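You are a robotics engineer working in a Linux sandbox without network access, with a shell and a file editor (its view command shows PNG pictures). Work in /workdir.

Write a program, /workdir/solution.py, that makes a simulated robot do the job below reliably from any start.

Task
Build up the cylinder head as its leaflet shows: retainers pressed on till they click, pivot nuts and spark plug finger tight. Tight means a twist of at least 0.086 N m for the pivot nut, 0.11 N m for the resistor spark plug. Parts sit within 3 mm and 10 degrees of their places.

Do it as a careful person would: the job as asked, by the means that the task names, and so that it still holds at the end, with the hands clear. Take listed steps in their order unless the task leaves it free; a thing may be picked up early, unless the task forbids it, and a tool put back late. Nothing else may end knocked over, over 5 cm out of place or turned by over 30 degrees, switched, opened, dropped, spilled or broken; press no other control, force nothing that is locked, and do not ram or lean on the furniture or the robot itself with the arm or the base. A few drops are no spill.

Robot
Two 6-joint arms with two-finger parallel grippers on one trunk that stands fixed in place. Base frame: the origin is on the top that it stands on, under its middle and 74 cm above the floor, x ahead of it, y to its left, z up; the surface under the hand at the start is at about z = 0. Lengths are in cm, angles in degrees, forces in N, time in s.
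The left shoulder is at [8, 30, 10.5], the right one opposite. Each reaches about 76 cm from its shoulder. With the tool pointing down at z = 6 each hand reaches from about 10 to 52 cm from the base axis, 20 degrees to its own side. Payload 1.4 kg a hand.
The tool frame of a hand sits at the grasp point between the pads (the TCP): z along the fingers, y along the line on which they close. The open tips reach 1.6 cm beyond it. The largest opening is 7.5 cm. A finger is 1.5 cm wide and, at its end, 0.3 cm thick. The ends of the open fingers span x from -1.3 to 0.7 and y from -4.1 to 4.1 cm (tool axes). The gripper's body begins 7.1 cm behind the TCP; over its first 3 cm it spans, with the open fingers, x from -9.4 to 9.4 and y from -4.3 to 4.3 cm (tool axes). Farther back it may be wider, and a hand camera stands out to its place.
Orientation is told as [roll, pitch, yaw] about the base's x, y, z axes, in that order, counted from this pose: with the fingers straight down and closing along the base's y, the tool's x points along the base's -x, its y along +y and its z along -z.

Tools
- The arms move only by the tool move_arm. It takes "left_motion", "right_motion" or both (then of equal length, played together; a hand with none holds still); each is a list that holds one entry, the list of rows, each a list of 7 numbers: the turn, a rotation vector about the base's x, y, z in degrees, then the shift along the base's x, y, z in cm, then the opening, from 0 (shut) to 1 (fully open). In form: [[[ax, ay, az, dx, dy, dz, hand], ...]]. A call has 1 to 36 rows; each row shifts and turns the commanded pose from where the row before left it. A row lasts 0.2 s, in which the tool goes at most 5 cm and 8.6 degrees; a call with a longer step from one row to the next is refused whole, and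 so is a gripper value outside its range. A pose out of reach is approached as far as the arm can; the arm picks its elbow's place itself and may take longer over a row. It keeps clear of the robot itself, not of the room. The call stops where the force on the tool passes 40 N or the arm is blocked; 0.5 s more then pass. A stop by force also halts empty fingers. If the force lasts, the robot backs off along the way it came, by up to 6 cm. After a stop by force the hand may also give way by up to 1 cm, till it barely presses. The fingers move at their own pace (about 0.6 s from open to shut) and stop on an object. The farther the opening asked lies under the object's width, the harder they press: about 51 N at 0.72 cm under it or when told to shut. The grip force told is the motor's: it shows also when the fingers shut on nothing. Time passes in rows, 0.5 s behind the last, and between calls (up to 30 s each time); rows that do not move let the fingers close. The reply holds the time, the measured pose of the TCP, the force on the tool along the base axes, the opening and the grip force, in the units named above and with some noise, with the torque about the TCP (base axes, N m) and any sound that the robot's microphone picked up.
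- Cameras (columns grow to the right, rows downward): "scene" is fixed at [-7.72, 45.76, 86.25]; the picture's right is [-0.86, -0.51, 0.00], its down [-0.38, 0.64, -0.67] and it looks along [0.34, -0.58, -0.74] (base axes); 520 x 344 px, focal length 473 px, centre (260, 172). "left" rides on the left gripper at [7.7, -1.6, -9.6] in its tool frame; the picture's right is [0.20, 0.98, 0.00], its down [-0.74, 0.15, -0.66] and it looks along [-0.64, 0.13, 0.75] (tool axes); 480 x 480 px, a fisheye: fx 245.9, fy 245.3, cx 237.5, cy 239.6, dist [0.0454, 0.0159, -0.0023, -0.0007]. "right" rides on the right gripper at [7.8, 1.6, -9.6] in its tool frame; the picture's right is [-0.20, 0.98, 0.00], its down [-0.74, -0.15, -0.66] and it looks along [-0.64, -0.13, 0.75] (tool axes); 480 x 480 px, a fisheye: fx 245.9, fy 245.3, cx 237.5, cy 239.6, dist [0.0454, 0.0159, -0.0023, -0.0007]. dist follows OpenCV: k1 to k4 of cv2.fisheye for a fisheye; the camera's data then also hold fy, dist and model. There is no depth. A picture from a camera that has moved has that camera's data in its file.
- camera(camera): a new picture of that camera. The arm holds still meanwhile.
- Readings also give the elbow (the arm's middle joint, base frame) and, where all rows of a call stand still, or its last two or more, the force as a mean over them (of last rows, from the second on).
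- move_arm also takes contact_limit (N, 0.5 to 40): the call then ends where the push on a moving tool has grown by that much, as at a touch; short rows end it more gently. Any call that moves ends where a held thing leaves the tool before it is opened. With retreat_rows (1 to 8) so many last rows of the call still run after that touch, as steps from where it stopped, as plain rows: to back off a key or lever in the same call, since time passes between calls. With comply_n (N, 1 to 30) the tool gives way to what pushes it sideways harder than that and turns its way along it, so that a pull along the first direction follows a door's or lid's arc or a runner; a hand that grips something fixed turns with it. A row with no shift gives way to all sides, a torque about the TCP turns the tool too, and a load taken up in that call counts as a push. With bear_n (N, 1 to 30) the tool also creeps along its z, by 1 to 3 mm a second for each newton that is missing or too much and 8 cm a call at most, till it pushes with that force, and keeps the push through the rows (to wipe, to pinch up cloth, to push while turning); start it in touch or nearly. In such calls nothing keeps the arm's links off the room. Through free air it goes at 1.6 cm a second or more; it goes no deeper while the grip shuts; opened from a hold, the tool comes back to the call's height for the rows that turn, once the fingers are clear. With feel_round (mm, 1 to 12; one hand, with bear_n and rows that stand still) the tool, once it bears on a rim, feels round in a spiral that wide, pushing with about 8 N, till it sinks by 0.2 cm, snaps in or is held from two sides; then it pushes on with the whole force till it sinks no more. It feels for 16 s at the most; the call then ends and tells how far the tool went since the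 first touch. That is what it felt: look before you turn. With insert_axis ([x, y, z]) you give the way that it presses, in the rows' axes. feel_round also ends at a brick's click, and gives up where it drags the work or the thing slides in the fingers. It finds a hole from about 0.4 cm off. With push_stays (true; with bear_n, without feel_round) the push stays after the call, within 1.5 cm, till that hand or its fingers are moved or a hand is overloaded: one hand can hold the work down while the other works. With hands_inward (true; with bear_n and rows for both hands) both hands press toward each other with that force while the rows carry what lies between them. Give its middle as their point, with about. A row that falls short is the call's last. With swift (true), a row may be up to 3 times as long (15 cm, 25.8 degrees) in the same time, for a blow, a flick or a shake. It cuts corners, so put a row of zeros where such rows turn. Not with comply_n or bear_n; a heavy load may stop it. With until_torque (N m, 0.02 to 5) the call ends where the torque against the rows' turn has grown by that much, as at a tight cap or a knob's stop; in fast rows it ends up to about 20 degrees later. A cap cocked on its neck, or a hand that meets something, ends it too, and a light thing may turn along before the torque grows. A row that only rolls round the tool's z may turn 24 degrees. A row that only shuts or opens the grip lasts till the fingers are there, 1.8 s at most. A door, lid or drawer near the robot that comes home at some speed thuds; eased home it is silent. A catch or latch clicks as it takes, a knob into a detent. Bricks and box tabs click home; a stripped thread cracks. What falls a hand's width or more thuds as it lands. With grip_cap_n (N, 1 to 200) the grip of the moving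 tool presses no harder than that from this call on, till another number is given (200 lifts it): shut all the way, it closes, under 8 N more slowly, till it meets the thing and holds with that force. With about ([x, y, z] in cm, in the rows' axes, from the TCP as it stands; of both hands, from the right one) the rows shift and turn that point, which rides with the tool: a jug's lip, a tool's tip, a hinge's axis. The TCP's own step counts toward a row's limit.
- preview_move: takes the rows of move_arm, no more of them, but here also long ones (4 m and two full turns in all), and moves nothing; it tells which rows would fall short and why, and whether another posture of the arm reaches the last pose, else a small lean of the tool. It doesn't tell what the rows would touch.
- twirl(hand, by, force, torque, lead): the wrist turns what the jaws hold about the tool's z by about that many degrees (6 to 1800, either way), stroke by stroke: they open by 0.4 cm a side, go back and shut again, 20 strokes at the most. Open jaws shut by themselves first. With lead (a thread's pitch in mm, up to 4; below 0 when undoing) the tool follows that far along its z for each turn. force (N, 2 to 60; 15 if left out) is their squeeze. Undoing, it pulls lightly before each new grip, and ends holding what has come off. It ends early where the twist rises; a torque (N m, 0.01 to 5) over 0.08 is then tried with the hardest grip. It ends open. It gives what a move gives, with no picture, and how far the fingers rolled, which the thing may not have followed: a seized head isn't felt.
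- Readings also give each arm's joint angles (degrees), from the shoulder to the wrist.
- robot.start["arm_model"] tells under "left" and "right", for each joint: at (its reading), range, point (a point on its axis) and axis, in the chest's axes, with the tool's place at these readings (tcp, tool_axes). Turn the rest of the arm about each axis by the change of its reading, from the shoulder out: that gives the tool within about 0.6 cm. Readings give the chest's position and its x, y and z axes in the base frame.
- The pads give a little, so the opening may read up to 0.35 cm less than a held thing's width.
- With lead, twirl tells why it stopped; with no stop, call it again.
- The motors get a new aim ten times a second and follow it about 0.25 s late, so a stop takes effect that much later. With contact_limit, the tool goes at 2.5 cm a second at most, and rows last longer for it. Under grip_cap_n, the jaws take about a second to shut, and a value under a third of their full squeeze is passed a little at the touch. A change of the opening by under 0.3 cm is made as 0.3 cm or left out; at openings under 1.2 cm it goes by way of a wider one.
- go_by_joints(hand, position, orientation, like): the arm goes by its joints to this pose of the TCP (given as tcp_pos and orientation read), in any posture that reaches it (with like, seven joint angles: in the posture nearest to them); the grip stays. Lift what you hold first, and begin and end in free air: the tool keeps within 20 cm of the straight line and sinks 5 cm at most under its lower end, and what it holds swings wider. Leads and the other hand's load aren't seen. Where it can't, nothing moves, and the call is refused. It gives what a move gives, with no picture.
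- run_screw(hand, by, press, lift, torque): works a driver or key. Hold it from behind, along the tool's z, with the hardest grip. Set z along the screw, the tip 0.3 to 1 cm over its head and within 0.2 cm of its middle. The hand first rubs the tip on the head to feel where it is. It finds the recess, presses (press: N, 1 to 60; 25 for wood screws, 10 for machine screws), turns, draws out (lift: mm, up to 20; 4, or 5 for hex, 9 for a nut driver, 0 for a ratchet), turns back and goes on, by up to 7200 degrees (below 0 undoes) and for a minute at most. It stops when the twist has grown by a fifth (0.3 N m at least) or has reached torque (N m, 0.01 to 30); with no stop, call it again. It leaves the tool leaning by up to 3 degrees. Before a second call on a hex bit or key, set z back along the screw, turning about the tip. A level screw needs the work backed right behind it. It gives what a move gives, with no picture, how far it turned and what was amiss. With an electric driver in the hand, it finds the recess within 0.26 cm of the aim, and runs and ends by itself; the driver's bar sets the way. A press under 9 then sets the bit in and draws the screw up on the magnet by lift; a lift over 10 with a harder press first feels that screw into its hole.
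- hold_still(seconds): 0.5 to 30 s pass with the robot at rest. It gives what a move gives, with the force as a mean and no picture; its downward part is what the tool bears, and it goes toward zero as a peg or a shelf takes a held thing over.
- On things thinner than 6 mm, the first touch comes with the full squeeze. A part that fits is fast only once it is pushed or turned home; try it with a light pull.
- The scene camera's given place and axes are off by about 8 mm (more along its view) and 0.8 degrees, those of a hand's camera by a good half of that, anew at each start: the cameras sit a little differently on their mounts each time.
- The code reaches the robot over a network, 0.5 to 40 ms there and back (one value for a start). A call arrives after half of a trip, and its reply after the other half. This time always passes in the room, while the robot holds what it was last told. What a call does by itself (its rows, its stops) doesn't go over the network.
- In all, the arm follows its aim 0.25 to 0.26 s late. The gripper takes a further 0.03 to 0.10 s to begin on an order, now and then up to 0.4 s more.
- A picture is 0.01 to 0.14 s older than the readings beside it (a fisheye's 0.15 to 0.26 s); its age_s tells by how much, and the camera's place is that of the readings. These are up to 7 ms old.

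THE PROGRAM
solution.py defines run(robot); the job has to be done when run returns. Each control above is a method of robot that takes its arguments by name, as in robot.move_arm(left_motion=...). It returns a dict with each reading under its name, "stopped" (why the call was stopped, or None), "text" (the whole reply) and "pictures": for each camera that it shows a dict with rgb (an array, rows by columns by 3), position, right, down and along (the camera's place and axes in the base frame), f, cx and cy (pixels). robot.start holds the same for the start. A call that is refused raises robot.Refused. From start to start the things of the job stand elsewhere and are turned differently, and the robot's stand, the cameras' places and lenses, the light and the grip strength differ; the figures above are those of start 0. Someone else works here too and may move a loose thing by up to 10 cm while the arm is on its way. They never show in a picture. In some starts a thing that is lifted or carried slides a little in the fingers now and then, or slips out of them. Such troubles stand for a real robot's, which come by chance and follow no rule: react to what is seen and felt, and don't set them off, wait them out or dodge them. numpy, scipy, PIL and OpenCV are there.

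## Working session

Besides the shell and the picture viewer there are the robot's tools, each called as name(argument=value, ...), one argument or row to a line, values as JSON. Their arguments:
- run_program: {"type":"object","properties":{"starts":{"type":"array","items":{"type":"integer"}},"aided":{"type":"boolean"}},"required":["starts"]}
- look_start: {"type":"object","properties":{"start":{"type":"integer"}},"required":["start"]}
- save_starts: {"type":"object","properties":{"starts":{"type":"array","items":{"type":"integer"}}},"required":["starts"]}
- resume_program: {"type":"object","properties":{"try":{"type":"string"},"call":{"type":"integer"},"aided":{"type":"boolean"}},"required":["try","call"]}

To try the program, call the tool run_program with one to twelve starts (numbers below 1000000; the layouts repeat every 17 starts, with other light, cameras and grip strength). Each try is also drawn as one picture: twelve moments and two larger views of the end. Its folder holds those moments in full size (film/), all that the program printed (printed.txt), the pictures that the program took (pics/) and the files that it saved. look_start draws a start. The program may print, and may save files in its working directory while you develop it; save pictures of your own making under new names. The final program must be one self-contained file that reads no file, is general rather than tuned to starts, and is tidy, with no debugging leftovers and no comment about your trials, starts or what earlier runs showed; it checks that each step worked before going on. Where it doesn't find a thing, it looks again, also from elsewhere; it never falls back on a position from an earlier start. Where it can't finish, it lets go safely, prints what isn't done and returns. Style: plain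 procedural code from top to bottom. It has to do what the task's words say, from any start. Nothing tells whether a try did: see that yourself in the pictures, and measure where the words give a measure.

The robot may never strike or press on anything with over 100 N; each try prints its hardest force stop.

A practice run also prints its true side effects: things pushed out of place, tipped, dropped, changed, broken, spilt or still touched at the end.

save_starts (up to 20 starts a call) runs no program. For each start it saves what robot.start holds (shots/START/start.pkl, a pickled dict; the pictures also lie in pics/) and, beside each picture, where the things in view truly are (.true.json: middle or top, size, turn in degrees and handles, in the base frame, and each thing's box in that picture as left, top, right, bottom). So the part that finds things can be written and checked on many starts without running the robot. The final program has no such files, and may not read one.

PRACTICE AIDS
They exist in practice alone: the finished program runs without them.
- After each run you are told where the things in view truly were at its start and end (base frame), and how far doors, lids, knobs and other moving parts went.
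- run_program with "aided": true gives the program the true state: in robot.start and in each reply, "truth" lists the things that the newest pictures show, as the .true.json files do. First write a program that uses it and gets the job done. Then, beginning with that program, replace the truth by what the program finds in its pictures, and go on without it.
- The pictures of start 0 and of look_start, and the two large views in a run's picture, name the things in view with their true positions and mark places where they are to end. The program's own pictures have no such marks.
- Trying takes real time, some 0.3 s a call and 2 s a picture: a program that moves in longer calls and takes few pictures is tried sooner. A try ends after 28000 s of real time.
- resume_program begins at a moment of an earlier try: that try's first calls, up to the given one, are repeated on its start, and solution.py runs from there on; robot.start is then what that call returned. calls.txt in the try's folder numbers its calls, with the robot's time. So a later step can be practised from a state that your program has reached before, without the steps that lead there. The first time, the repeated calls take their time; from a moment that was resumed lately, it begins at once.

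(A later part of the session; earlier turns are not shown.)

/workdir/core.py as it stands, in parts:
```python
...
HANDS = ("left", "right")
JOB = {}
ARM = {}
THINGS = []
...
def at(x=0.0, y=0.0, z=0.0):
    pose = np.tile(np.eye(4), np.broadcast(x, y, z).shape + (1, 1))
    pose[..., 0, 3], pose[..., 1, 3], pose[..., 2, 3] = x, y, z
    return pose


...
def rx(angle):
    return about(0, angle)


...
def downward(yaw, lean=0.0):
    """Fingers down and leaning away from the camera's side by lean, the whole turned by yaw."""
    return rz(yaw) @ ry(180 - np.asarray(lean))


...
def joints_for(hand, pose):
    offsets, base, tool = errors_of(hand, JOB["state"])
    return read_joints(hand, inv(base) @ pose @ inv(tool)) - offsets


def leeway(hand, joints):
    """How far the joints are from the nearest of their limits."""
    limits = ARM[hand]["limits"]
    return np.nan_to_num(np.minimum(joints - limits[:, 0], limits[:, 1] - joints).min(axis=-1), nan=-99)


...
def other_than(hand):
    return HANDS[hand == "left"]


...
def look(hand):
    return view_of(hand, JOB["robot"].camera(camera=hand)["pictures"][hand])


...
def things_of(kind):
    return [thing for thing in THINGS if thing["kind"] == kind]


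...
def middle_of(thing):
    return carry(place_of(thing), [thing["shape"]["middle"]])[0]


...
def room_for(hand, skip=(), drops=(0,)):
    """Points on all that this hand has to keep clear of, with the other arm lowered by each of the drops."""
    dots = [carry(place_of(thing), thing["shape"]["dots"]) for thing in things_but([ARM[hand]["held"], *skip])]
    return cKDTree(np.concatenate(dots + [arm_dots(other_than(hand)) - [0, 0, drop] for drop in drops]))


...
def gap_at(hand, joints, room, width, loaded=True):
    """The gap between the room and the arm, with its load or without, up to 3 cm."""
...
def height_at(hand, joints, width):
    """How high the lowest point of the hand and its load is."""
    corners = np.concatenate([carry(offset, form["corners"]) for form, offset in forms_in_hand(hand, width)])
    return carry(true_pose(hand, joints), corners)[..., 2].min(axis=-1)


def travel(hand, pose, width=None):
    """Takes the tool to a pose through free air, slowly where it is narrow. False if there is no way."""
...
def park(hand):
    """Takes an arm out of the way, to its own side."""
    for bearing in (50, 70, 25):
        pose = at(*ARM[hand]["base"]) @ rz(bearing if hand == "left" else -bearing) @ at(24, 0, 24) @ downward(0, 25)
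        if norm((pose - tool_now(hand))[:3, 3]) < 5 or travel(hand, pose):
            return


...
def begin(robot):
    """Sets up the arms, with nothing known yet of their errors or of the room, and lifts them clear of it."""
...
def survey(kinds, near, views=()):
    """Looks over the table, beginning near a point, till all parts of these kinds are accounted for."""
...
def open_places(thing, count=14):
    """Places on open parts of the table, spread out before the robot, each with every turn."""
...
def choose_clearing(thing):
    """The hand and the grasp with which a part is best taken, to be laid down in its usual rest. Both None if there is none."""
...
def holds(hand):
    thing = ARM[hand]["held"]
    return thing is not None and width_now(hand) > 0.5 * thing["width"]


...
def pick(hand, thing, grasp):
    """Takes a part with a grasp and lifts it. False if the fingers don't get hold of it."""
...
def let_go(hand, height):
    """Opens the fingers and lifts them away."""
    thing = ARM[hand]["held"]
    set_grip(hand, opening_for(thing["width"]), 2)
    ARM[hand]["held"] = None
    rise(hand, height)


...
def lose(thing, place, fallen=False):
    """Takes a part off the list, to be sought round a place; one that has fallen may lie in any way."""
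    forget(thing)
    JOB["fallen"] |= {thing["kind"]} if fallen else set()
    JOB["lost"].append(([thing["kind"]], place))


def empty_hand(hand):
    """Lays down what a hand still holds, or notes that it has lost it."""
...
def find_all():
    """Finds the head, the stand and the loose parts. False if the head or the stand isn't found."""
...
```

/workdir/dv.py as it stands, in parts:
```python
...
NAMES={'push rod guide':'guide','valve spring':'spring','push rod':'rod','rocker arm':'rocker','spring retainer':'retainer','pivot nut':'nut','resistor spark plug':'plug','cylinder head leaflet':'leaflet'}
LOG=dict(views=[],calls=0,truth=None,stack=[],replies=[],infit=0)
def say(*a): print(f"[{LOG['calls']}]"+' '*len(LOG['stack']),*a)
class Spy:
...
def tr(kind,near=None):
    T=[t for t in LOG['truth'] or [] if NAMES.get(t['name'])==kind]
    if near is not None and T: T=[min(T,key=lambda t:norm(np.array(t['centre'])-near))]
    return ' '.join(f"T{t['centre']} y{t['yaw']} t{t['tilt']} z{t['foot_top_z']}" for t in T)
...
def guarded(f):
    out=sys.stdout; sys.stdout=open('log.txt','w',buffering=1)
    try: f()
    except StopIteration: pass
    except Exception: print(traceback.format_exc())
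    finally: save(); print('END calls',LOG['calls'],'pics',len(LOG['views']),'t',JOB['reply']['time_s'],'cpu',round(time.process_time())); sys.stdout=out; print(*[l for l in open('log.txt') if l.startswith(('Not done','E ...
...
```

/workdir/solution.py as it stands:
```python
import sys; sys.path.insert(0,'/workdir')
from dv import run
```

```bash
cd /workdir && cat > x_drop.py <<'E'
"""practice experiment: let parts fall and photograph how they lie"""
from dv import *
C=core
def toss(hand,thing,rng):
    places=open_places(thing)
    for _ in range(200):
        p=places[rng.integers(len(places))]
        if not(18<p[0,3]<42 and abs(p[1,3])<38): continue
        tool=at(*p[:2,3],rng.uniform(5,10))@downward(rng.uniform(-180,180),rng.choice([-1,1])*rng.uniform(30,75))@rx(rng.uniform(-40,40))
        j=joints_for(hand,tool)
        if leeway(hand,j)>4 and height_at(hand,j,4)>3.2 and gap_at(hand,j,room_for(hand),5)>2 and C.travel(hand,tool):
            place=middle_of(thing); C.let_go(hand,3); C.lose(thing,place,True); return place
    C.empty_hand(hand)
def closeups(kind,place,rng):
    T=[t for t in LOG['truth'] or [] if NAMES.get(t['name'])==kind]
    if not T: return
    c=np.array(min(T,key=lambda t:norm(np.array(t['centre'])-place))['centre']); n=0
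    if c[2]>4 or c[2]<0: return
    hand=min(HANDS,key=lambda h:abs(norm(c[:2]-ARM[h]['base'])-30)); C.park(other_than(hand))
    for _ in range(150):
        tool=at(c[0],c[1],c[2]+rng.uniform(3.5,4.5))@downward(rng.uniform(-180,180),rng.uniform(-30,40))@at(z=-.9)
        j=joints_for(hand,tool)
        if leeway(hand,j)>4 and height_at(hand,j,4)>2 and gap_at(hand,j,room_for(hand),4)>1.5 and C.travel(hand,tool,4):
            LOG['stack'].append('close_'+kind); look(hand); LOG['stack'].pop(); n+=1
            if n==5: break
    say('CLOSE',kind,n,tr(kind,c))
def go(robot):
    C.begin(Spy(robot)); LOG['keep']=0
    if not C.find_all(): return
    rng=np.random.default_rng(int(abs(robot.start['left_tcp_pos'][0])*1000))
    for kind in ['retainer','rocker','guide','nut','retainer','rocker']*3:
        for thing in [t for t in THINGS if t.get('missed')]: C.lose(thing,middle_of(thing))
        while JOB['lost']: C.survey(*JOB['lost'].pop())
        L=things_of(kind)
        if not L: continue
        thing=L[rng.integers(len(L))]; hand,grasp=C.choose_clearing(thing)
        if hand and C.pick(hand,thing,grasp):
            if not holds(hand): C.empty_hand(hand); continue
            place=toss(hand,thing,rng)
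            if place is None: continue
            while JOB['lost']: C.survey(*JOB['lost'].pop())
            closeups(kind,place,rng)
        if LOG['calls']>1000: break
def run(robot): guarded(lambda:go(robot))
E
printf "import sys; sys.path.insert(0,'/workdir')\nfrom x_drop import run\n" > solution.py; python -c "import x_drop"
```

```text
(no output)
```

run_program(
  starts=[69,70,72,73,74,75],
  aided=true,
)

```text
start 69: the program ran to its end; ended at 82 s after 42 calls; force stops 0; side effects: none; picture: runs/039_start69/film.png
truly, at the start (base frame, cm): push rod guide middle [26.9, 3.1, 0.8], turned 12.0 degrees; valve spring middle [38.3, 35.2, 1.5], turned 62.0 degrees; push rod middle [41.1, 0.3, 6.1], turned -90.0 degrees; rocker arm middle [27.1, -20.9, 0.9], turned -8.0 degrees; valve spring middle [21.6, 8.5, 1.5], turned 169.0 degrees; push rod middle [41.1, -4.1, 6.1], turned -90.0 degrees; rocker arm middle [49.3, -2.1, 0.9], turned 144.0 degrees; spring retainer middle [39.2, 30.5, 0.5], turned -66.0 degrees; pivot nut middle [46.9, -9.3, 0.8], turned 4.0 degrees; spring retainer middle [47.7, 10.2, 0.5], turned -22.0 degrees; pivot nut middle [36.6, -21.7, 0.8], turned -42.0 degrees; resistor spark plug middle [48.8, 18.3, 0.9], turned -171.0 degrees; cylinder head leaflet middle [65.0, 20.7, 13.3], turned -90.0 degrees
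truly, at the end (base frame, cm): push rod guide middle [26.9, 3.1, 0.8], turned 12.0 degrees; valve spring middle [38.3, 35.2, 1.5], turned 62.0 degrees; push rod middle [41.1, 0.3, 6.1], turned -90.0 degrees; rocker arm middle [27.1, -20.9, 0.9], turned -8.0 degrees; valve spring middle [21.6, 8.5, 1.5], turned 169.0 degrees; push rod middle [41.1, -4.1, 6.1], turned -90.0 degrees; rocker arm middle [49.3, -2.1, 0.9], turned 144.0 degrees; spring retainer middle [39.2, 30.5, 0.5], turned -66.0 degrees; pivot nut middle [46.9, -9.3, 0.8], turned 4.0 degrees; spring retainer middle [47.7, 10.2, 0.5], turned -22.0 degrees; pivot nut middle [36.6, -21.7, 0.8], turned -42.0 degrees; resistor spark plug middle [48.8, 18.3, 0.9], turned -171.0 degrees
END calls 42 pics 19 t 82.2 cpu 8

start 70: the program ran to its end; ended at 75 s after 40 calls; force stops 0; side effects: none; picture: runs/039_start70/film.png
truly, at the start (base frame, cm): push rod guide middle [19.4, 1.0, 0.8], turned -97.0 degrees; valve spring middle [41.3, 31.9, 1.5], turned -130.0 degrees; push rod middle [41.1, -9.7, 6.1], turned -90.0 degrees; rocker arm middle [54.4, -15.9, 0.9], turned -11.0 degrees; valve spring middle [47.4, 3.1, 1.5], turned -11.0 degrees; push rod middle [41.1, -14.1, 6.1], turned -90.0 degrees; rocker arm middle [22.3, 16.6, 0.9], turned -42.0 degrees; spring retainer middle [34.7, 20.8, 0.5], turned -170.0 degrees; pivot nut middle [36.6, -4.4, 0.8], turned 9.0 degrees; spring retainer middle [41.1, 18.3, 0.5], turned 123.0 degrees; pivot nut middle [49.6, -4.2, 0.8], turned 124.0 degrees; resistor spark plug middle [24.2, -3.5, 0.9], turned 33.0 degrees; cylinder head leaflet middle [65.4, 13.9, 13.3], turned -82.0 degrees
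truly, at the end (base frame, cm): push rod guide middle [19.4, 1.0, 0.8], turned -97.0 degrees; valve spring middle [41.3, 31.9, 1.5], turned -130.0 degrees; push rod middle [41.1, -9.7, 6.1], turned -90.0 degrees; rocker arm middle [54.4, -15.9, 0.9], turned -11.0 degrees; valve spring middle [47.4, 3.1, 1.5], turned -11.0 degrees; push rod middle [41.1, -14.1, 6.1], turned -90.0 degrees; rocker arm middle [22.3, 16.6, 0.9], turned -42.0 degrees; spring retainer middle [34.7, 20.8, 0.5], turned -170.0 degrees; pivot nut middle [36.6, -4.4, 0.8], turned 9.0 degrees; spring retainer middle [41.1, 18.3, 0.5], turned 123.0 degrees; pivot nut middle [49.6, -4.2, 0.8], turned 124.0 degrees; resistor spark plug middle [24.2, -3.5, 0.9], turned 33.0 degrees
END calls 40 pics 18 t 74.7 cpu 7

start 72: the program ran to its end; ended at 85 s after 43 calls; force stops 0; side effects: none; picture: runs/039_start72/film.png
truly, at the start (base frame, cm): push rod guide middle [48.0, 3.0, 0.8], turned 86.0 degrees; valve spring middle [38.9, 6.6, 1.5], turned 72.0 degrees; push rod middle [41.1, -19.7, 6.1], turned -90.0 degrees; rocker arm middle [26.3, 9.9, 0.9], turned -66.0 degrees; valve spring middle [32.6, 25.9, 1.5], turned 100.0 degrees; push rod middle [41.1, -24.1, 6.1], turned -90.0 degrees; rocker arm middle [46.5, -9.3, 0.9], turned 110.0 degrees; spring retainer middle [40.4, 14.7, 0.5], turned 40.0 degrees; pivot nut middle [46.6, -30.5, 0.8], turned 166.0 degrees; spring retainer middle [20.2, -16.2, 0.5], turned -61.0 degrees; pivot nut middle [36.6, -33.5, 0.8], turned -53.0 degrees; resistor spark plug middle [20.4, -1.6, 0.9], turned -104.0 degrees; cylinder head leaflet middle [64.4, -3.2, 13.3], turned -98.0 degrees
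truly, at the end (base frame, cm): push rod guide middle [48.0, 3.0, 0.8], turned 86.0 degrees; valve spring middle [38.9, 6.6, 1.5], turned 72.0 degrees; push rod middle [41.1, -19.7, 6.1], turned -90.0 degrees; rocker arm middle [26.3, 9.9, 0.9], turned -66.0 degrees; valve spring middle [32.6, 25.9, 1.5], turned 100.0 degrees; push rod middle [41.1, -24.1, 6.1], turned -90.0 degrees; rocker arm middle [46.5, -9.3, 0.9], turned 110.0 degrees; spring retainer middle [40.4, 14.7, 0.5], turned 40.0 degrees; pivot nut middle [46.6, -30.5, 0.8], turned 166.0 degrees; spring retainer middle [20.2, -16.2, 0.5], turned -61.0 degrees; pivot nut middle [36.6, -33.5, 0.8], turned -53.0 degrees; resistor spark plug middle [20.4, -1.6, 0.9], turned -104.0 degrees
END calls 43 pics 19 t 85.2 cpu 8

start 73: the program ran to its end; ended at 82 s after 41 calls; force stops 0; side effects: none; picture: runs/039_start73/film.png
truly, at the start (base frame, cm): push rod guide middle [24.6, 13.5, 0.8], turned 97.0 degrees; valve spring middle [39.0, 12.8, 1.5], turned -55.0 degrees; push rod middle [41.1, -19.7, 6.1], turned -90.0 degrees; rocker arm middle [17.5, -7.3, 0.9], turned -49.0 degrees; valve spring middle [37.2, 20.4, 1.5], turned -139.0 degrees; push rod middle [41.1, -24.1, 6.1], turned -90.0 degrees; rocker arm middle [32.2, -32.3, 0.9], turned 48.0 degrees; spring retainer middle [43.6, 8.5, 0.5], turned 4.0 degrees; pivot nut middle [20.0, -15.5, 0.8], turned -48.0 degrees; spring retainer middle [34.0, 7.5, 0.5], turned -36.0 degrees; pivot nut middle [30.8, -25.6, 0.8], turned -64.0 degrees; resistor spark plug middle [26.6, -15.9, 0.9], turned -28.0 degrees; cylinder head leaflet middle [60.4, -11.3, 13.3], turned -88.0 degrees
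truly, at the end (base frame, cm): push rod guide middle [24.6, 13.5, 0.8], turned 97.0 degrees; valve spring middle [39.0, 12.8, 1.5], turned -55.0 degrees; push rod middle [41.1, -19.7, 6.1], turned -90.0 degrees; rocker arm middle [17.5, -7.3, 0.9], turned -49.0 degrees; valve spring middle [37.2, 20.4, 1.5], turned -139.0 degrees; push rod middle [41.1, -24.1, 6.1], turned -90.0 degrees; rocker arm middle [32.2, -32.3, 0.9], turned 48.0 degrees; spring retainer middle [43.6, 8.5, 0.5], turned 4.0 degrees; pivot nut middle [20.0, -15.5, 0.8], turned -48.0 degrees; spring retainer middle [34.0, 7.5, 0.5], turned -36.0 degrees; pivot nut middle [30.8, -25.6, 0.8], turned -64.0 degrees; resistor spark plug middle [26.6, -15.9, 0.9], turned -28.0 degrees
END calls 41 pics 18 t 82.2 cpu 7

start 74: the program ran to its end; ended at 78 s after 42 calls; force stops 0; side effects: none; picture: runs/039_start74/film.png
truly, at the start (base frame, cm): push rod guide middle [42.0, 20.2, 0.8], turned -83.0 degrees; valve spring middle [14.2, 9.7, 1.5], turned -136.0 degrees; push rod middle [41.1, -9.7, 6.1], turned -90.0 degrees; rocker arm middle [24.7, -1.6, 0.9], turned -145.0 degrees; valve spring middle [36.4, 22.0, 1.5], turned -64.0 degrees; push rod middle [41.1, -14.1, 6.1], turned -90.0 degrees; rocker arm middle [26.6, -24.7, 0.9], turned -93.0 degrees; spring retainer middle [23.7, 8.0, 0.5], turned 114.0 degrees; pivot nut middle [33.2, -12.9, 0.8], turned -126.0 degrees; spring retainer middle [46.9, 4.8, 0.5], turned 124.0 degrees; pivot nut middle [25.3, -36.3, 0.8], turned 99.0 degrees; resistor spark plug middle [31.6, -21.2, 0.9], turned -116.0 degrees; cylinder head leaflet middle [65.2, 4.4, 13.3], turned -85.0 degrees
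truly, at the end (base frame, cm): push rod guide middle [42.0, 20.2, 0.8], turned -83.0 degrees; valve spring middle [14.2, 9.7, 1.5], turned -136.0 degrees; push rod middle [41.1, -9.7, 6.1], turned -90.0 degrees; rocker arm middle [24.7, -1.6, 0.9], turned -145.0 degrees; valve spring middle [36.4, 22.0, 1.5], turned -64.0 degrees; push rod middle [41.1, -14.1, 6.1], turned -90.0 degrees; rocker arm middle [26.6, -24.7, 0.9], turned -93.0 degrees; spring retainer middle [23.7, 8.0, 0.5], turned 114.0 degrees; pivot nut middle [33.2, -12.9, 0.8], turned -126.0 degrees; spring retainer middle [46.9, 4.8, 0.5], turned 124.0 degrees; pivot nut middle [25.3, -36.3, 0.8], turned 99.0 degrees; resistor spark plug middle [31.6, -21.2, 0.9], turned -116.0 degrees
END calls 42 pics 19 t 78.3 cpu 7

start 75: the program ran to its end; ended at 79 s after 41 calls; force stops 0; side effects: none; picture: runs/039_start75/film.png
truly, at the start (base frame, cm): push rod guide middle [47.7, 14.3, 0.8], turned -99.0 degrees; valve spring middle [38.3, 41.2, 1.5], turned -158.0 degrees; push rod middle [41.1, 0.3, 6.1], turned -90.0 degrees; rocker arm middle [13.1, -18.8, 0.9], turned 112.0 degrees; valve spring middle [19.7, 15.6, 1.5], turned -162.0 degrees; push rod middle [41.1, -4.1, 6.1], turned -90.0 degrees; rocker arm middle [16.2, 2.5, 0.9], turned 36.0 degrees; spring retainer middle [23.4, 8.9, 0.5], turned -45.0 degrees; pivot nut middle [22.4, -10.6, 0.8], turned 147.0 degrees; spring retainer middle [42.2, 27.8, 0.5], turned -21.0 degrees; pivot nut middle [25.4, 1.4, 0.8], turned 164.0 degrees; resistor spark plug middle [46.3, 1.1, 0.9], turned -116.0 degrees; cylinder head leaflet middle [65.2, 14.1, 13.3], turned -100.0 degrees
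truly, at the end (base frame, cm): push rod guide middle [47.7, 14.3, 0.8], turned -99.0 degrees; valve spring middle [38.3, 41.2, 1.5], turned -158.0 degrees; push rod middle [41.1, 0.3, 6.1], turned -90.0 degrees; rocker arm middle [13.1, -18.8, 0.9], turned 112.0 degrees; valve spring middle [19.7, 15.6, 1.5], turned -162.0 degrees; push rod middle [41.1, -4.1, 6.1], turned -90.0 degrees; rocker arm middle [16.2, 2.5, 0.9], turned 36.0 degrees; spring retainer middle [23.4, 8.9, 0.5], turned -45.0 degrees; pivot nut middle [22.4, -10.6, 0.8], turned 147.0 degrees; spring retainer middle [42.2, 27.8, 0.5], turned -21.0 degrees; pivot nut middle [25.4, 1.4, 0.8], turned 164.0 degrees; resistor spark plug middle [46.3, 1.1, 0.9], turned -116.0 degrees
END calls 41 pics 18 t 79.5 cpu 6
```

```bash
cd /workdir; ls; cat solution.py; echo ---; cat x_drop.py; echo ---; tail -30 runs/039_start69/log.txt | cut -c1-220
```

```text
__pycache__
ba.py
ba_fing.pkl
ba_fing.py
ba_head.pkl
ba_head.py
ba_parts.py
bb.py
build.sh
cal1.pkl
cal1.py
cal2.py
ck
core.py
crop.py
dev.py
dv.py
dv_old.py
dv_old2.py
e1.py
e2.py
e3.py
e4.py
e5.py
e6.py
e7.py
e8.py
ed.py
first.py
hand3.pkl
kin.py
lg.sh
models.py
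mont.py
p.py
p1.txt
p2.txt
pics
plan_new.txt
plan_old.txt
pr.sh
probe2.pkl
pv.py
rp.py
runs
sfm0.pkl
sfm0.py
shots
show.py
solution.py
springs.pkl
src
src_029
src_030
src_031
src_032
src_034
src_037
src_038
src_old
start0
sv.py
t1.py
t10.py
t11.py
t12.py
t13.py
t14.py
t15.py
t16.py
t17.py
t2.py
t3.py
t4.py
t5.py
t6.py
t7.py
t8.py
t9.py
t_blue.py
t_body.py
t_ck.py
t_coil.py
t_col.py
t_elb.py
t_gate.py
t_hand.py
t_hand2.py
t_hand3.py
t_hand4.py
t_head.py
t_head2.py
t_l3.py
t_lag.py
t_leaf.py
t_lean.py
t_level.py
t_odd.sh
t_part.py
t_pinch.py
t_plan.py
t_probe.py
t_probe2.py
t_probe3.py
t_probe4.py
t_raw.py
t_rev.py
t_rev2.py
t_rim.py
t_seat.py
t_seen.py
t_self.py
t_self2.py
t_slips.py
t_spot.py
t_spot2.py
t_spring.py
t_spring2.py
t_spring3.py
t_spring4.py
t_spring5.py
t_tight.py
t_watch.py
t_wig.py
v
vis.py
x_drop.py
x_wig.py
zoom.py
import sys; sys.path.insert(0,'/workdir')
from x_drop import run
---
"""practice experiment: let parts fall and photograph how they lie"""
from dv import *
C=core
def toss(hand,thing,rng):
    places=open_places(thing)
    for _ in range(200):
        p=places[rng.integers(len(places))]
        if not(18<p[0,3]<42 and abs(p[1,3])<38): continue
        tool=at(*p[:2,3],rng.uniform(5,10))@downward(rng.uniform(-180,180),rng.choice([-1,1])*rng.uniform(30,75))@rx(rng.uniform(-40,40))
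        j=joints_for(hand,tool)
        if leeway(hand,j)>4 and height_at(hand,j,4)>3.2 and gap_at(hand,j,room_for(hand),5)>2 and C.travel(hand,tool):
            place=middle_of(thing); C.let_go(hand,3); C.lose(thing,place,True); return place
    C.empty_hand(hand)
def closeups(kind,place,rng):
    T=[t for t in LOG['truth'] or [] if NAMES.get(t['name'])==kind]
    if not T: return
    c=np.array(min(T,key=lambda t:norm(np.array(t['centre'])-place))['centre']); n=0
    if c[2]>4 or c[2]<0: return
    hand=min(HANDS,key=lambda h:abs(norm(c[:2]-ARM[h]['base'])-30)); C.park(other_than(hand))
    for _ in range(150):
        tool=at(c[0],c[1],c[2]+rng.uniform(3.5,4.5))@downward(rng.uniform(-180,180),rng.uniform(-30,40))@at(z=-.9)
        j=joints_for(hand,tool)
        if leeway(hand,j)>4 and height_at(hand,j,4)>2 and gap_at(hand,j,room_for(hand),4)>1.5 and C.travel(hand,tool,4):
            LOG['stack'].append('close_'+kind); look(hand); LOG['stack'].pop(); n+=1
            if n==5: break
    say('CLOSE',kind,n,tr(kind,c))
def go(robot):
    C.begin(Spy(robot)); LOG['keep']=0
    if not C.find_all(): return
    rng=np.random.default_rng(int(abs(robot.start['left_tcp_pos'][0])*1000))
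    for kind in ['retainer','rocker','guide','nut','retainer','rocker']*3:
        for thing in [t for t in THINGS if t.get('missed')]: C.lose(thing,middle_of(thing))
        while JOB['lost']: C.survey(*JOB['lost'].pop())
        L=things_of(kind)
        if not L: continue
        thing=L[rng.integers(len(L))]; hand,grasp=C.choose_clearing(thing)
        if hand and C.pick(hand,thing,grasp):
            if not holds(hand): C.empty_hand(hand); continue
            place=toss(hand,thing,rng)
            if place is None: continue
            while JOB['lost']: C.survey(*JOB['lost'].pop())
            closeups(kind,place,rng)
        if LOG['calls']>1000: break
def run(robot): guarded(lambda:go(robot))
---
[42] find_head -> <14> [36.66 16.32 -0.3 ] [array([64.24, 20.47])]  (7s)
Traceback (most recent call last):
  File "/workdir/dv.py", line 109, in guarded
    try: f()
         ~^^
  File "/workdir/x_drop.py", line 44, in <lambda>
    def run(robot): guarded(lambda:go(robot))
                                   ~~^^^^^^^
  File "/workdir/x_drop.py", line 29, in go
    if not C.find_all(): return
           ~~~~~~~~~~^^
  File "/workdir/core.py", line 2046, in find_all
    if not views or not find_stand(views):
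                        ~~~~~~~~~~^^^^^^^
  File "/workdir/dv.py", line 59, in g
    try: r=f(*a,**k)
           ~^^^^^^^^
  File "/workdir/core.py", line 1269, in find_stand
    found.append(spot_stand(view))
                 ~~~~~~~~~~^^^^^^
  File "/workdir/core.py", line 1045, in spot_stand
    (bare, colours), camera, screens = colours_on_table(view), camera_of(view), screens_in(view)
                                       ~~~~~~~~~~~~~~~~^^^^^^
  File "/workdir/core.py", line 925, in colours_on_table
    red, green, blue = cv2.split(np.log(cv2.GaussianBlur(view["image"], (0, 0), 0.8) + 8))
                                                         ~~~~^^^^^^^^^
KeyError: 'image'

END calls 42 pics 19 t 82.2 cpu 8
```

```bash
cd /workdir; cat src/e_survey.py; diff -r src src_038 | head -150
```

```text
# ---------------------------------------------------------------- looking round

def begin(robot):
    """Sets up the arms, with nothing known yet of their errors or of the room, and lifts them clear of it."""
    spreads = np.r_[np.tile([2.5] * 6 + [1.2] * 3 + [0.8] * 3 + [0.2] * 3 + [0.4] * 3, 2), 30, 30, 30]
    JOB.update(robot=robot, reply=robot.start, state=np.zeros(39), known=within(*spreads), floor=13, clicks=0, lost=[],
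               fallen=set(), random=np.random.default_rng(0))
    THINGS.clear()
    add_thing("mast", pose=at())
    for hand in HANDS:
        learn_arm(hand, robot.start)
        add_thing("shoulder", pose=at(*ARM[hand]["base"]))
    for hand in HANDS:
        ARM[hand]["mount"] = find_mount(view_of(hand, robot.start["pictures"][hand]))
    for hand in HANDS:
        take_command(hand)
        slide(hand, at(z=7) @ tool_now(hand) @ ry(-12))
        park(hand)


def viewpoints(hand, target, nearest, farthest, count, leans=(-30, 40)):
    """Joints of postures from which the hand's camera has a point in free sight below the fingers."""
    uniform = JOB["random"].uniform
    turns = downward(uniform(-180, 180, count), uniform(*leans, count)) @ rx(uniform(-30, 30, count))
    rays = (turns @ ry(uniform(-27, -3, count)) @ rx(uniform(-18, 18, count)))[:, :3, 2]
    eyes = target - rays * uniform(nearest, farthest, (count, 1))
    joints = joints_for(hand, at(*eyes.T) @ turns @ at(*-MOUNT[hand][:3, 3]))
    joints = joints[leeway(hand, joints) > 4]
    return joints[height_at(hand, joints, FULL_OPENING) > max(JOB["floor"] + 1, 6)]


def view_from(hand, joints):
    """What a view from a posture would hold, but for its picture."""
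    return dict(view_of(hand, JOB["robot"].start["pictures"][hand]), joints=joints, width=FULL_OPENING)


def outlooks(hand):
    """Poses from which to look about: high up, and once the head is known, aimed at it."""
    for bearing, lean in ((30, 25), (25, 55), (55, 25), (5, 25), (45, 45), (0, 50), (75, 25), (-25, 25), (40, 35), (15, 35), (60, 40)):
        yield at(*ARM[hand]["base"]) @ rz(-bearing if hand == "left" else bearing) @ at(26, 0, 20 + lean / 5) @ downward(0, lean)
    if things_of("head"):
        postures = viewpoints(hand, carry(head_pose(), [[-2, 0, 4]])[0], 28, 34, 1000)
        yield from true_pose(hand, postures[height_at(hand, postures, FULL_OPENING) > 19][:8])


def look_out(hand):
    """Looks about till it sees the head and the leaflet. Gives the head's fit, and the view of the leaflet with its pose in it."""
    head = leaflet = None
    for pose in outlooks(hand):
        if (head is None or leaflet is None) and travel(hand, pose, FULL_OPENING):
            view = look(hand)
            if head is None and (head := spot_head(view, 0.85) or spot_head(view, 0.65) or spot_head(view, 0.5)):
                seen = camera_of(view) @ head[0]
                if not things_of("head"):
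                    JOB["state"][36:] = *seen[:2, 3], to_step(seen)[5]
                    add_thing("head", on_head=at())
                learn_from(view, *head)
            if leaflet is None and (pose := spot_leaflet(view)) is not None:
                leaflet = view, pose
    return head, leaflet


def calibrate_arm(hand, count=7):
    """Looks at the head from postures that differ as much as they can. Gives the views that showed it."""
    room, postures = room_for(hand), viewpoints(hand, carry(head_pose(), [[-2, 0, DECK]])[0], 15, 30, 4000)
    chosen, views, apart = [], [], norm(postures - joints_now(hand), axis=1)
    while len(chosen) < count and apart.max(initial=0) > 0:
        posture = postures[apart.argmax()]
        apart[apart.argmax()] = 0
        if gap_at(hand, posture, room, FULL_OPENING) > 2.9:
            chosen.append(posture)
            apart = np.minimum(apart, norm(postures - posture, axis=1))
    while chosen:
        posture = chosen.pop(np.argmin(norm(chosen - joints_now(hand), axis=1)))
        if travel(hand, true_pose(hand, posture), FULL_OPENING):
            view = look(hand)
            if see_head(view, (45,) if len(views) < 3 else (15, 45), learn=True):
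                views.append(view)
    return views


def place_leaflet(view, pose, margin):
    """Notes the leaflet as seen in a view, nearer by a margin."""
    seen = camera_of(view) @ pose @ at(-9.6)
    THINGS[:] = things_but(things_of("leaflet"))
    add_thing("leaflet", pose=at(*seen[:2, 3]) @ rz(to_step(seen)[5]) @ at(9.6 - margin))


def find_head():
    """Finds the head and the leaflet and calibrates both arms. Gives the views taken, or None."""
    views = {}
    for hand in HANDS * 2:
        if hand in views:
            continue
        before = dict(state=JOB["state"].copy(), known=JOB["known"])
        head, leaflet = look_out(hand)
        if leaflet:
            place_leaflet(*leaflet, 3)
        own = calibrate_arm(hand) if head else []
        if 0 < len(own) < 5:
            own += calibrate_arm(hand)
        if len(own) >= 5:
            views[hand] = own
            if leaflet:
                place_leaflet(*leaflet, 0.3)
        park(hand)
        if hand not in views:
            JOB.update(before)
            THINGS[:] = things_but([] if views else things_of("head"))
    return sum(views.values(), []) if len(views) == 2 else None


def table_spots():
    """Points all over the part of the table that the hands reach."""
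    spots = np.array([(x, y, 0.7) for x in np.arange(-2, 62, 1.5) for y in np.arange(-54, 55, 1.5)])
    free = np.min([norm(spots[:, :2] - ARM[hand]["base"], axis=1) for hand in HANDS], axis=0) < 56
    for thing in things_but(loose_things()):
        free &= distances_to(thing["shape"], carry(inv(place_of(thing)), spots)) > 0.8
    return spots[free]


def next_view(spots, interest):
    """Takes a picture of as many interesting spots as can be seen at once. Gives the views taken."""
    offers, rooms = [], {hand: room_for(hand, drops=()) for hand in HANDS}
    for target in spots[JOB["random"].choice(len(spots), 8, p=interest / interest.sum())]:
        for hand in HANDS:
            for posture in viewpoints(hand, target, max(JOB["floor"] + 10, 18), 32, 400)[:8]:
                offers.append((sharpness(view_from(hand, posture), spots) ** 2 @ interest, hand, posture))
    for _, hand, posture in sorted(offers, key=lambda offer: -offer[0]):
        if gap_at(hand, posture, rooms[hand], FULL_OPENING) > 2.5:
            park(other_than(hand))
            if travel(hand, true_pose(hand, posture), FULL_OPENING):
                return [look(hand)]
    return []


def find_stand(views):
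    """Finds the stand with its rods, in the views or in further ones that are added to them."""
    spots, found, new = table_spots(), [], list(views)
    interest = np.exp(-norm(spots - head_pose()[:3, 3], axis=1) / 15)
    for _ in range(25):
        for view in new:
            found.append(spot_stand(view))
            interest *= 0.3 ** sharpness(view, spots)
        score, pose = max(found, key=lambda result: result[0])
        if score > 0.7:
            add_thing("stand", pose=pose)
            for y in ROD_HOLES:
                add_thing("rod", pose=pose @ at(0, y, 0.4), hole=y)
            JOB["floor"] = 3
            return True
        new = next_view(spots, interest)
        views += new
    return False


def survey(kinds, near, views=()):
    """Looks over the table, beginning near a point, till all parts of these kinds are accounted for."""
    spots, metal = table_spots(), []
    seen, likely = np.zeros(len(spots)), np.exp(-norm(spots[:, :2] - near[:2], axis=1) / 12)
    for _ in range(45):
        for view in views:
            seen += sharpness(view, spots)
            metal += scan(view)
        sure = [thing for thing in loose_things()
                if thing["merit"] > 1.5 or seen[norm(spots - middle_of(thing), axis=1).argmin()] > 1 + 15 * (1.52 - thing["merit"])]
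        doubtful = things_but(sure + things_but(loose_things()))
        if all(len([thing for thing in things_but(doubtful) if thing["kind"] == kind]) >= len(PARTS[kind]["places"]) for kind in kinds):
            break
        known = cKDTree(np.concatenate([carry(thing["pose"], thing["shape"]["dots"]) for thing in sure] + [[[999, 0, 0]]]))
        hints = [place for place in metal if known.query(place)[0] > 1.8] + [middle_of(thing) for thing in doubtful] + [[999, 0, 0]]
        views = next_view(spots, (likely + 5 * (cKDTree(hints).query(spots)[0] < 1.6)) * 0.25 ** seen)
diff -r src/b_shapes.py src_038/b_shapes.py
97,98c97
<     return shape(solids, [loop for y in SIDES for loop in ((ring(0.64, 0.21, 0, y), ANY), (ring(0.376, 1.61, ROD_X, y), DARK),
<                                                             (ring(0.64, 0, 0, y)[::-1], ANY), (ring(0.376, 1.36, ROD_X, y)[::-1], ANY))])
---
>     return shape(solids, [(ring(0.64, 0.21, 0, y), ANY) for y in SIDES] + [(ring(0.376, 1.61, ROD_X, y), DARK) for y in SIDES])
111c110
<     return shape([(corners, STEEL, UNSEEN) for corners in solids], [(ring(0.43, 0.76), DARK), (ring(0.43, 0.49)[::-1], DARK), (pad, ANY)])
---
>     return shape([(corners, STEEL, UNSEEN) for corners in solids], [(ring(0.43, 0.76), DARK), (pad, ANY)])
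153c152
<                       [(ring(0.35, 0.9), ANY), (ring(0.35, 0)[::-1], ANY)]),
---
>                       [(ring(0.35, 0.9), ANY)]),
196c195
<                      rests=[at(), at(z=0.9) @ rx(180), at(z=1.09) @ ry(90)], grips=[((0, 0, 0.7), RADIAL, 2.2, 1.15)],
---
>                      rests=[at(), at(z=0.9) @ rx(180)], grips=[((0, 0, 0.7), RADIAL, 2.2, 1.15)],
diff -r src/e_find.py src_038/e_find.py
106,107c106,107
<     places = [onto_level(view, [patch.mean(axis=0)], 0.8)[0] for patch in patches(blue, 150)]
<     for place in [place for place in places if norm(place) < 62][:2]:
---
>     for patch in patches(blue, 150)[:2]:
>         place = onto_level(view, [patch.mean(axis=0)], 0.8)[0]
120,121c120
<     elsewhere = things_of("head") and norm((camera @ pose - head_pose())[:2, 3]) > 12
<     return (pose, told) if score > 0.55 and shown_share(view, form, pose, screens) > 0.7 and not elsewhere else None
---
>     return (pose, told) if score > 0.55 and shown_share(view, form, pose, screens) > 0.7 else None
diff -r src/e_survey.py src_038/e_survey.py
97d96
<         before = dict(state=JOB["state"].copy(), known=JOB["known"])
109,111d107
<         if hand not in views:
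<             JOB.update(before)
<             THINGS[:] = things_but([] if views else things_of("head"))
```

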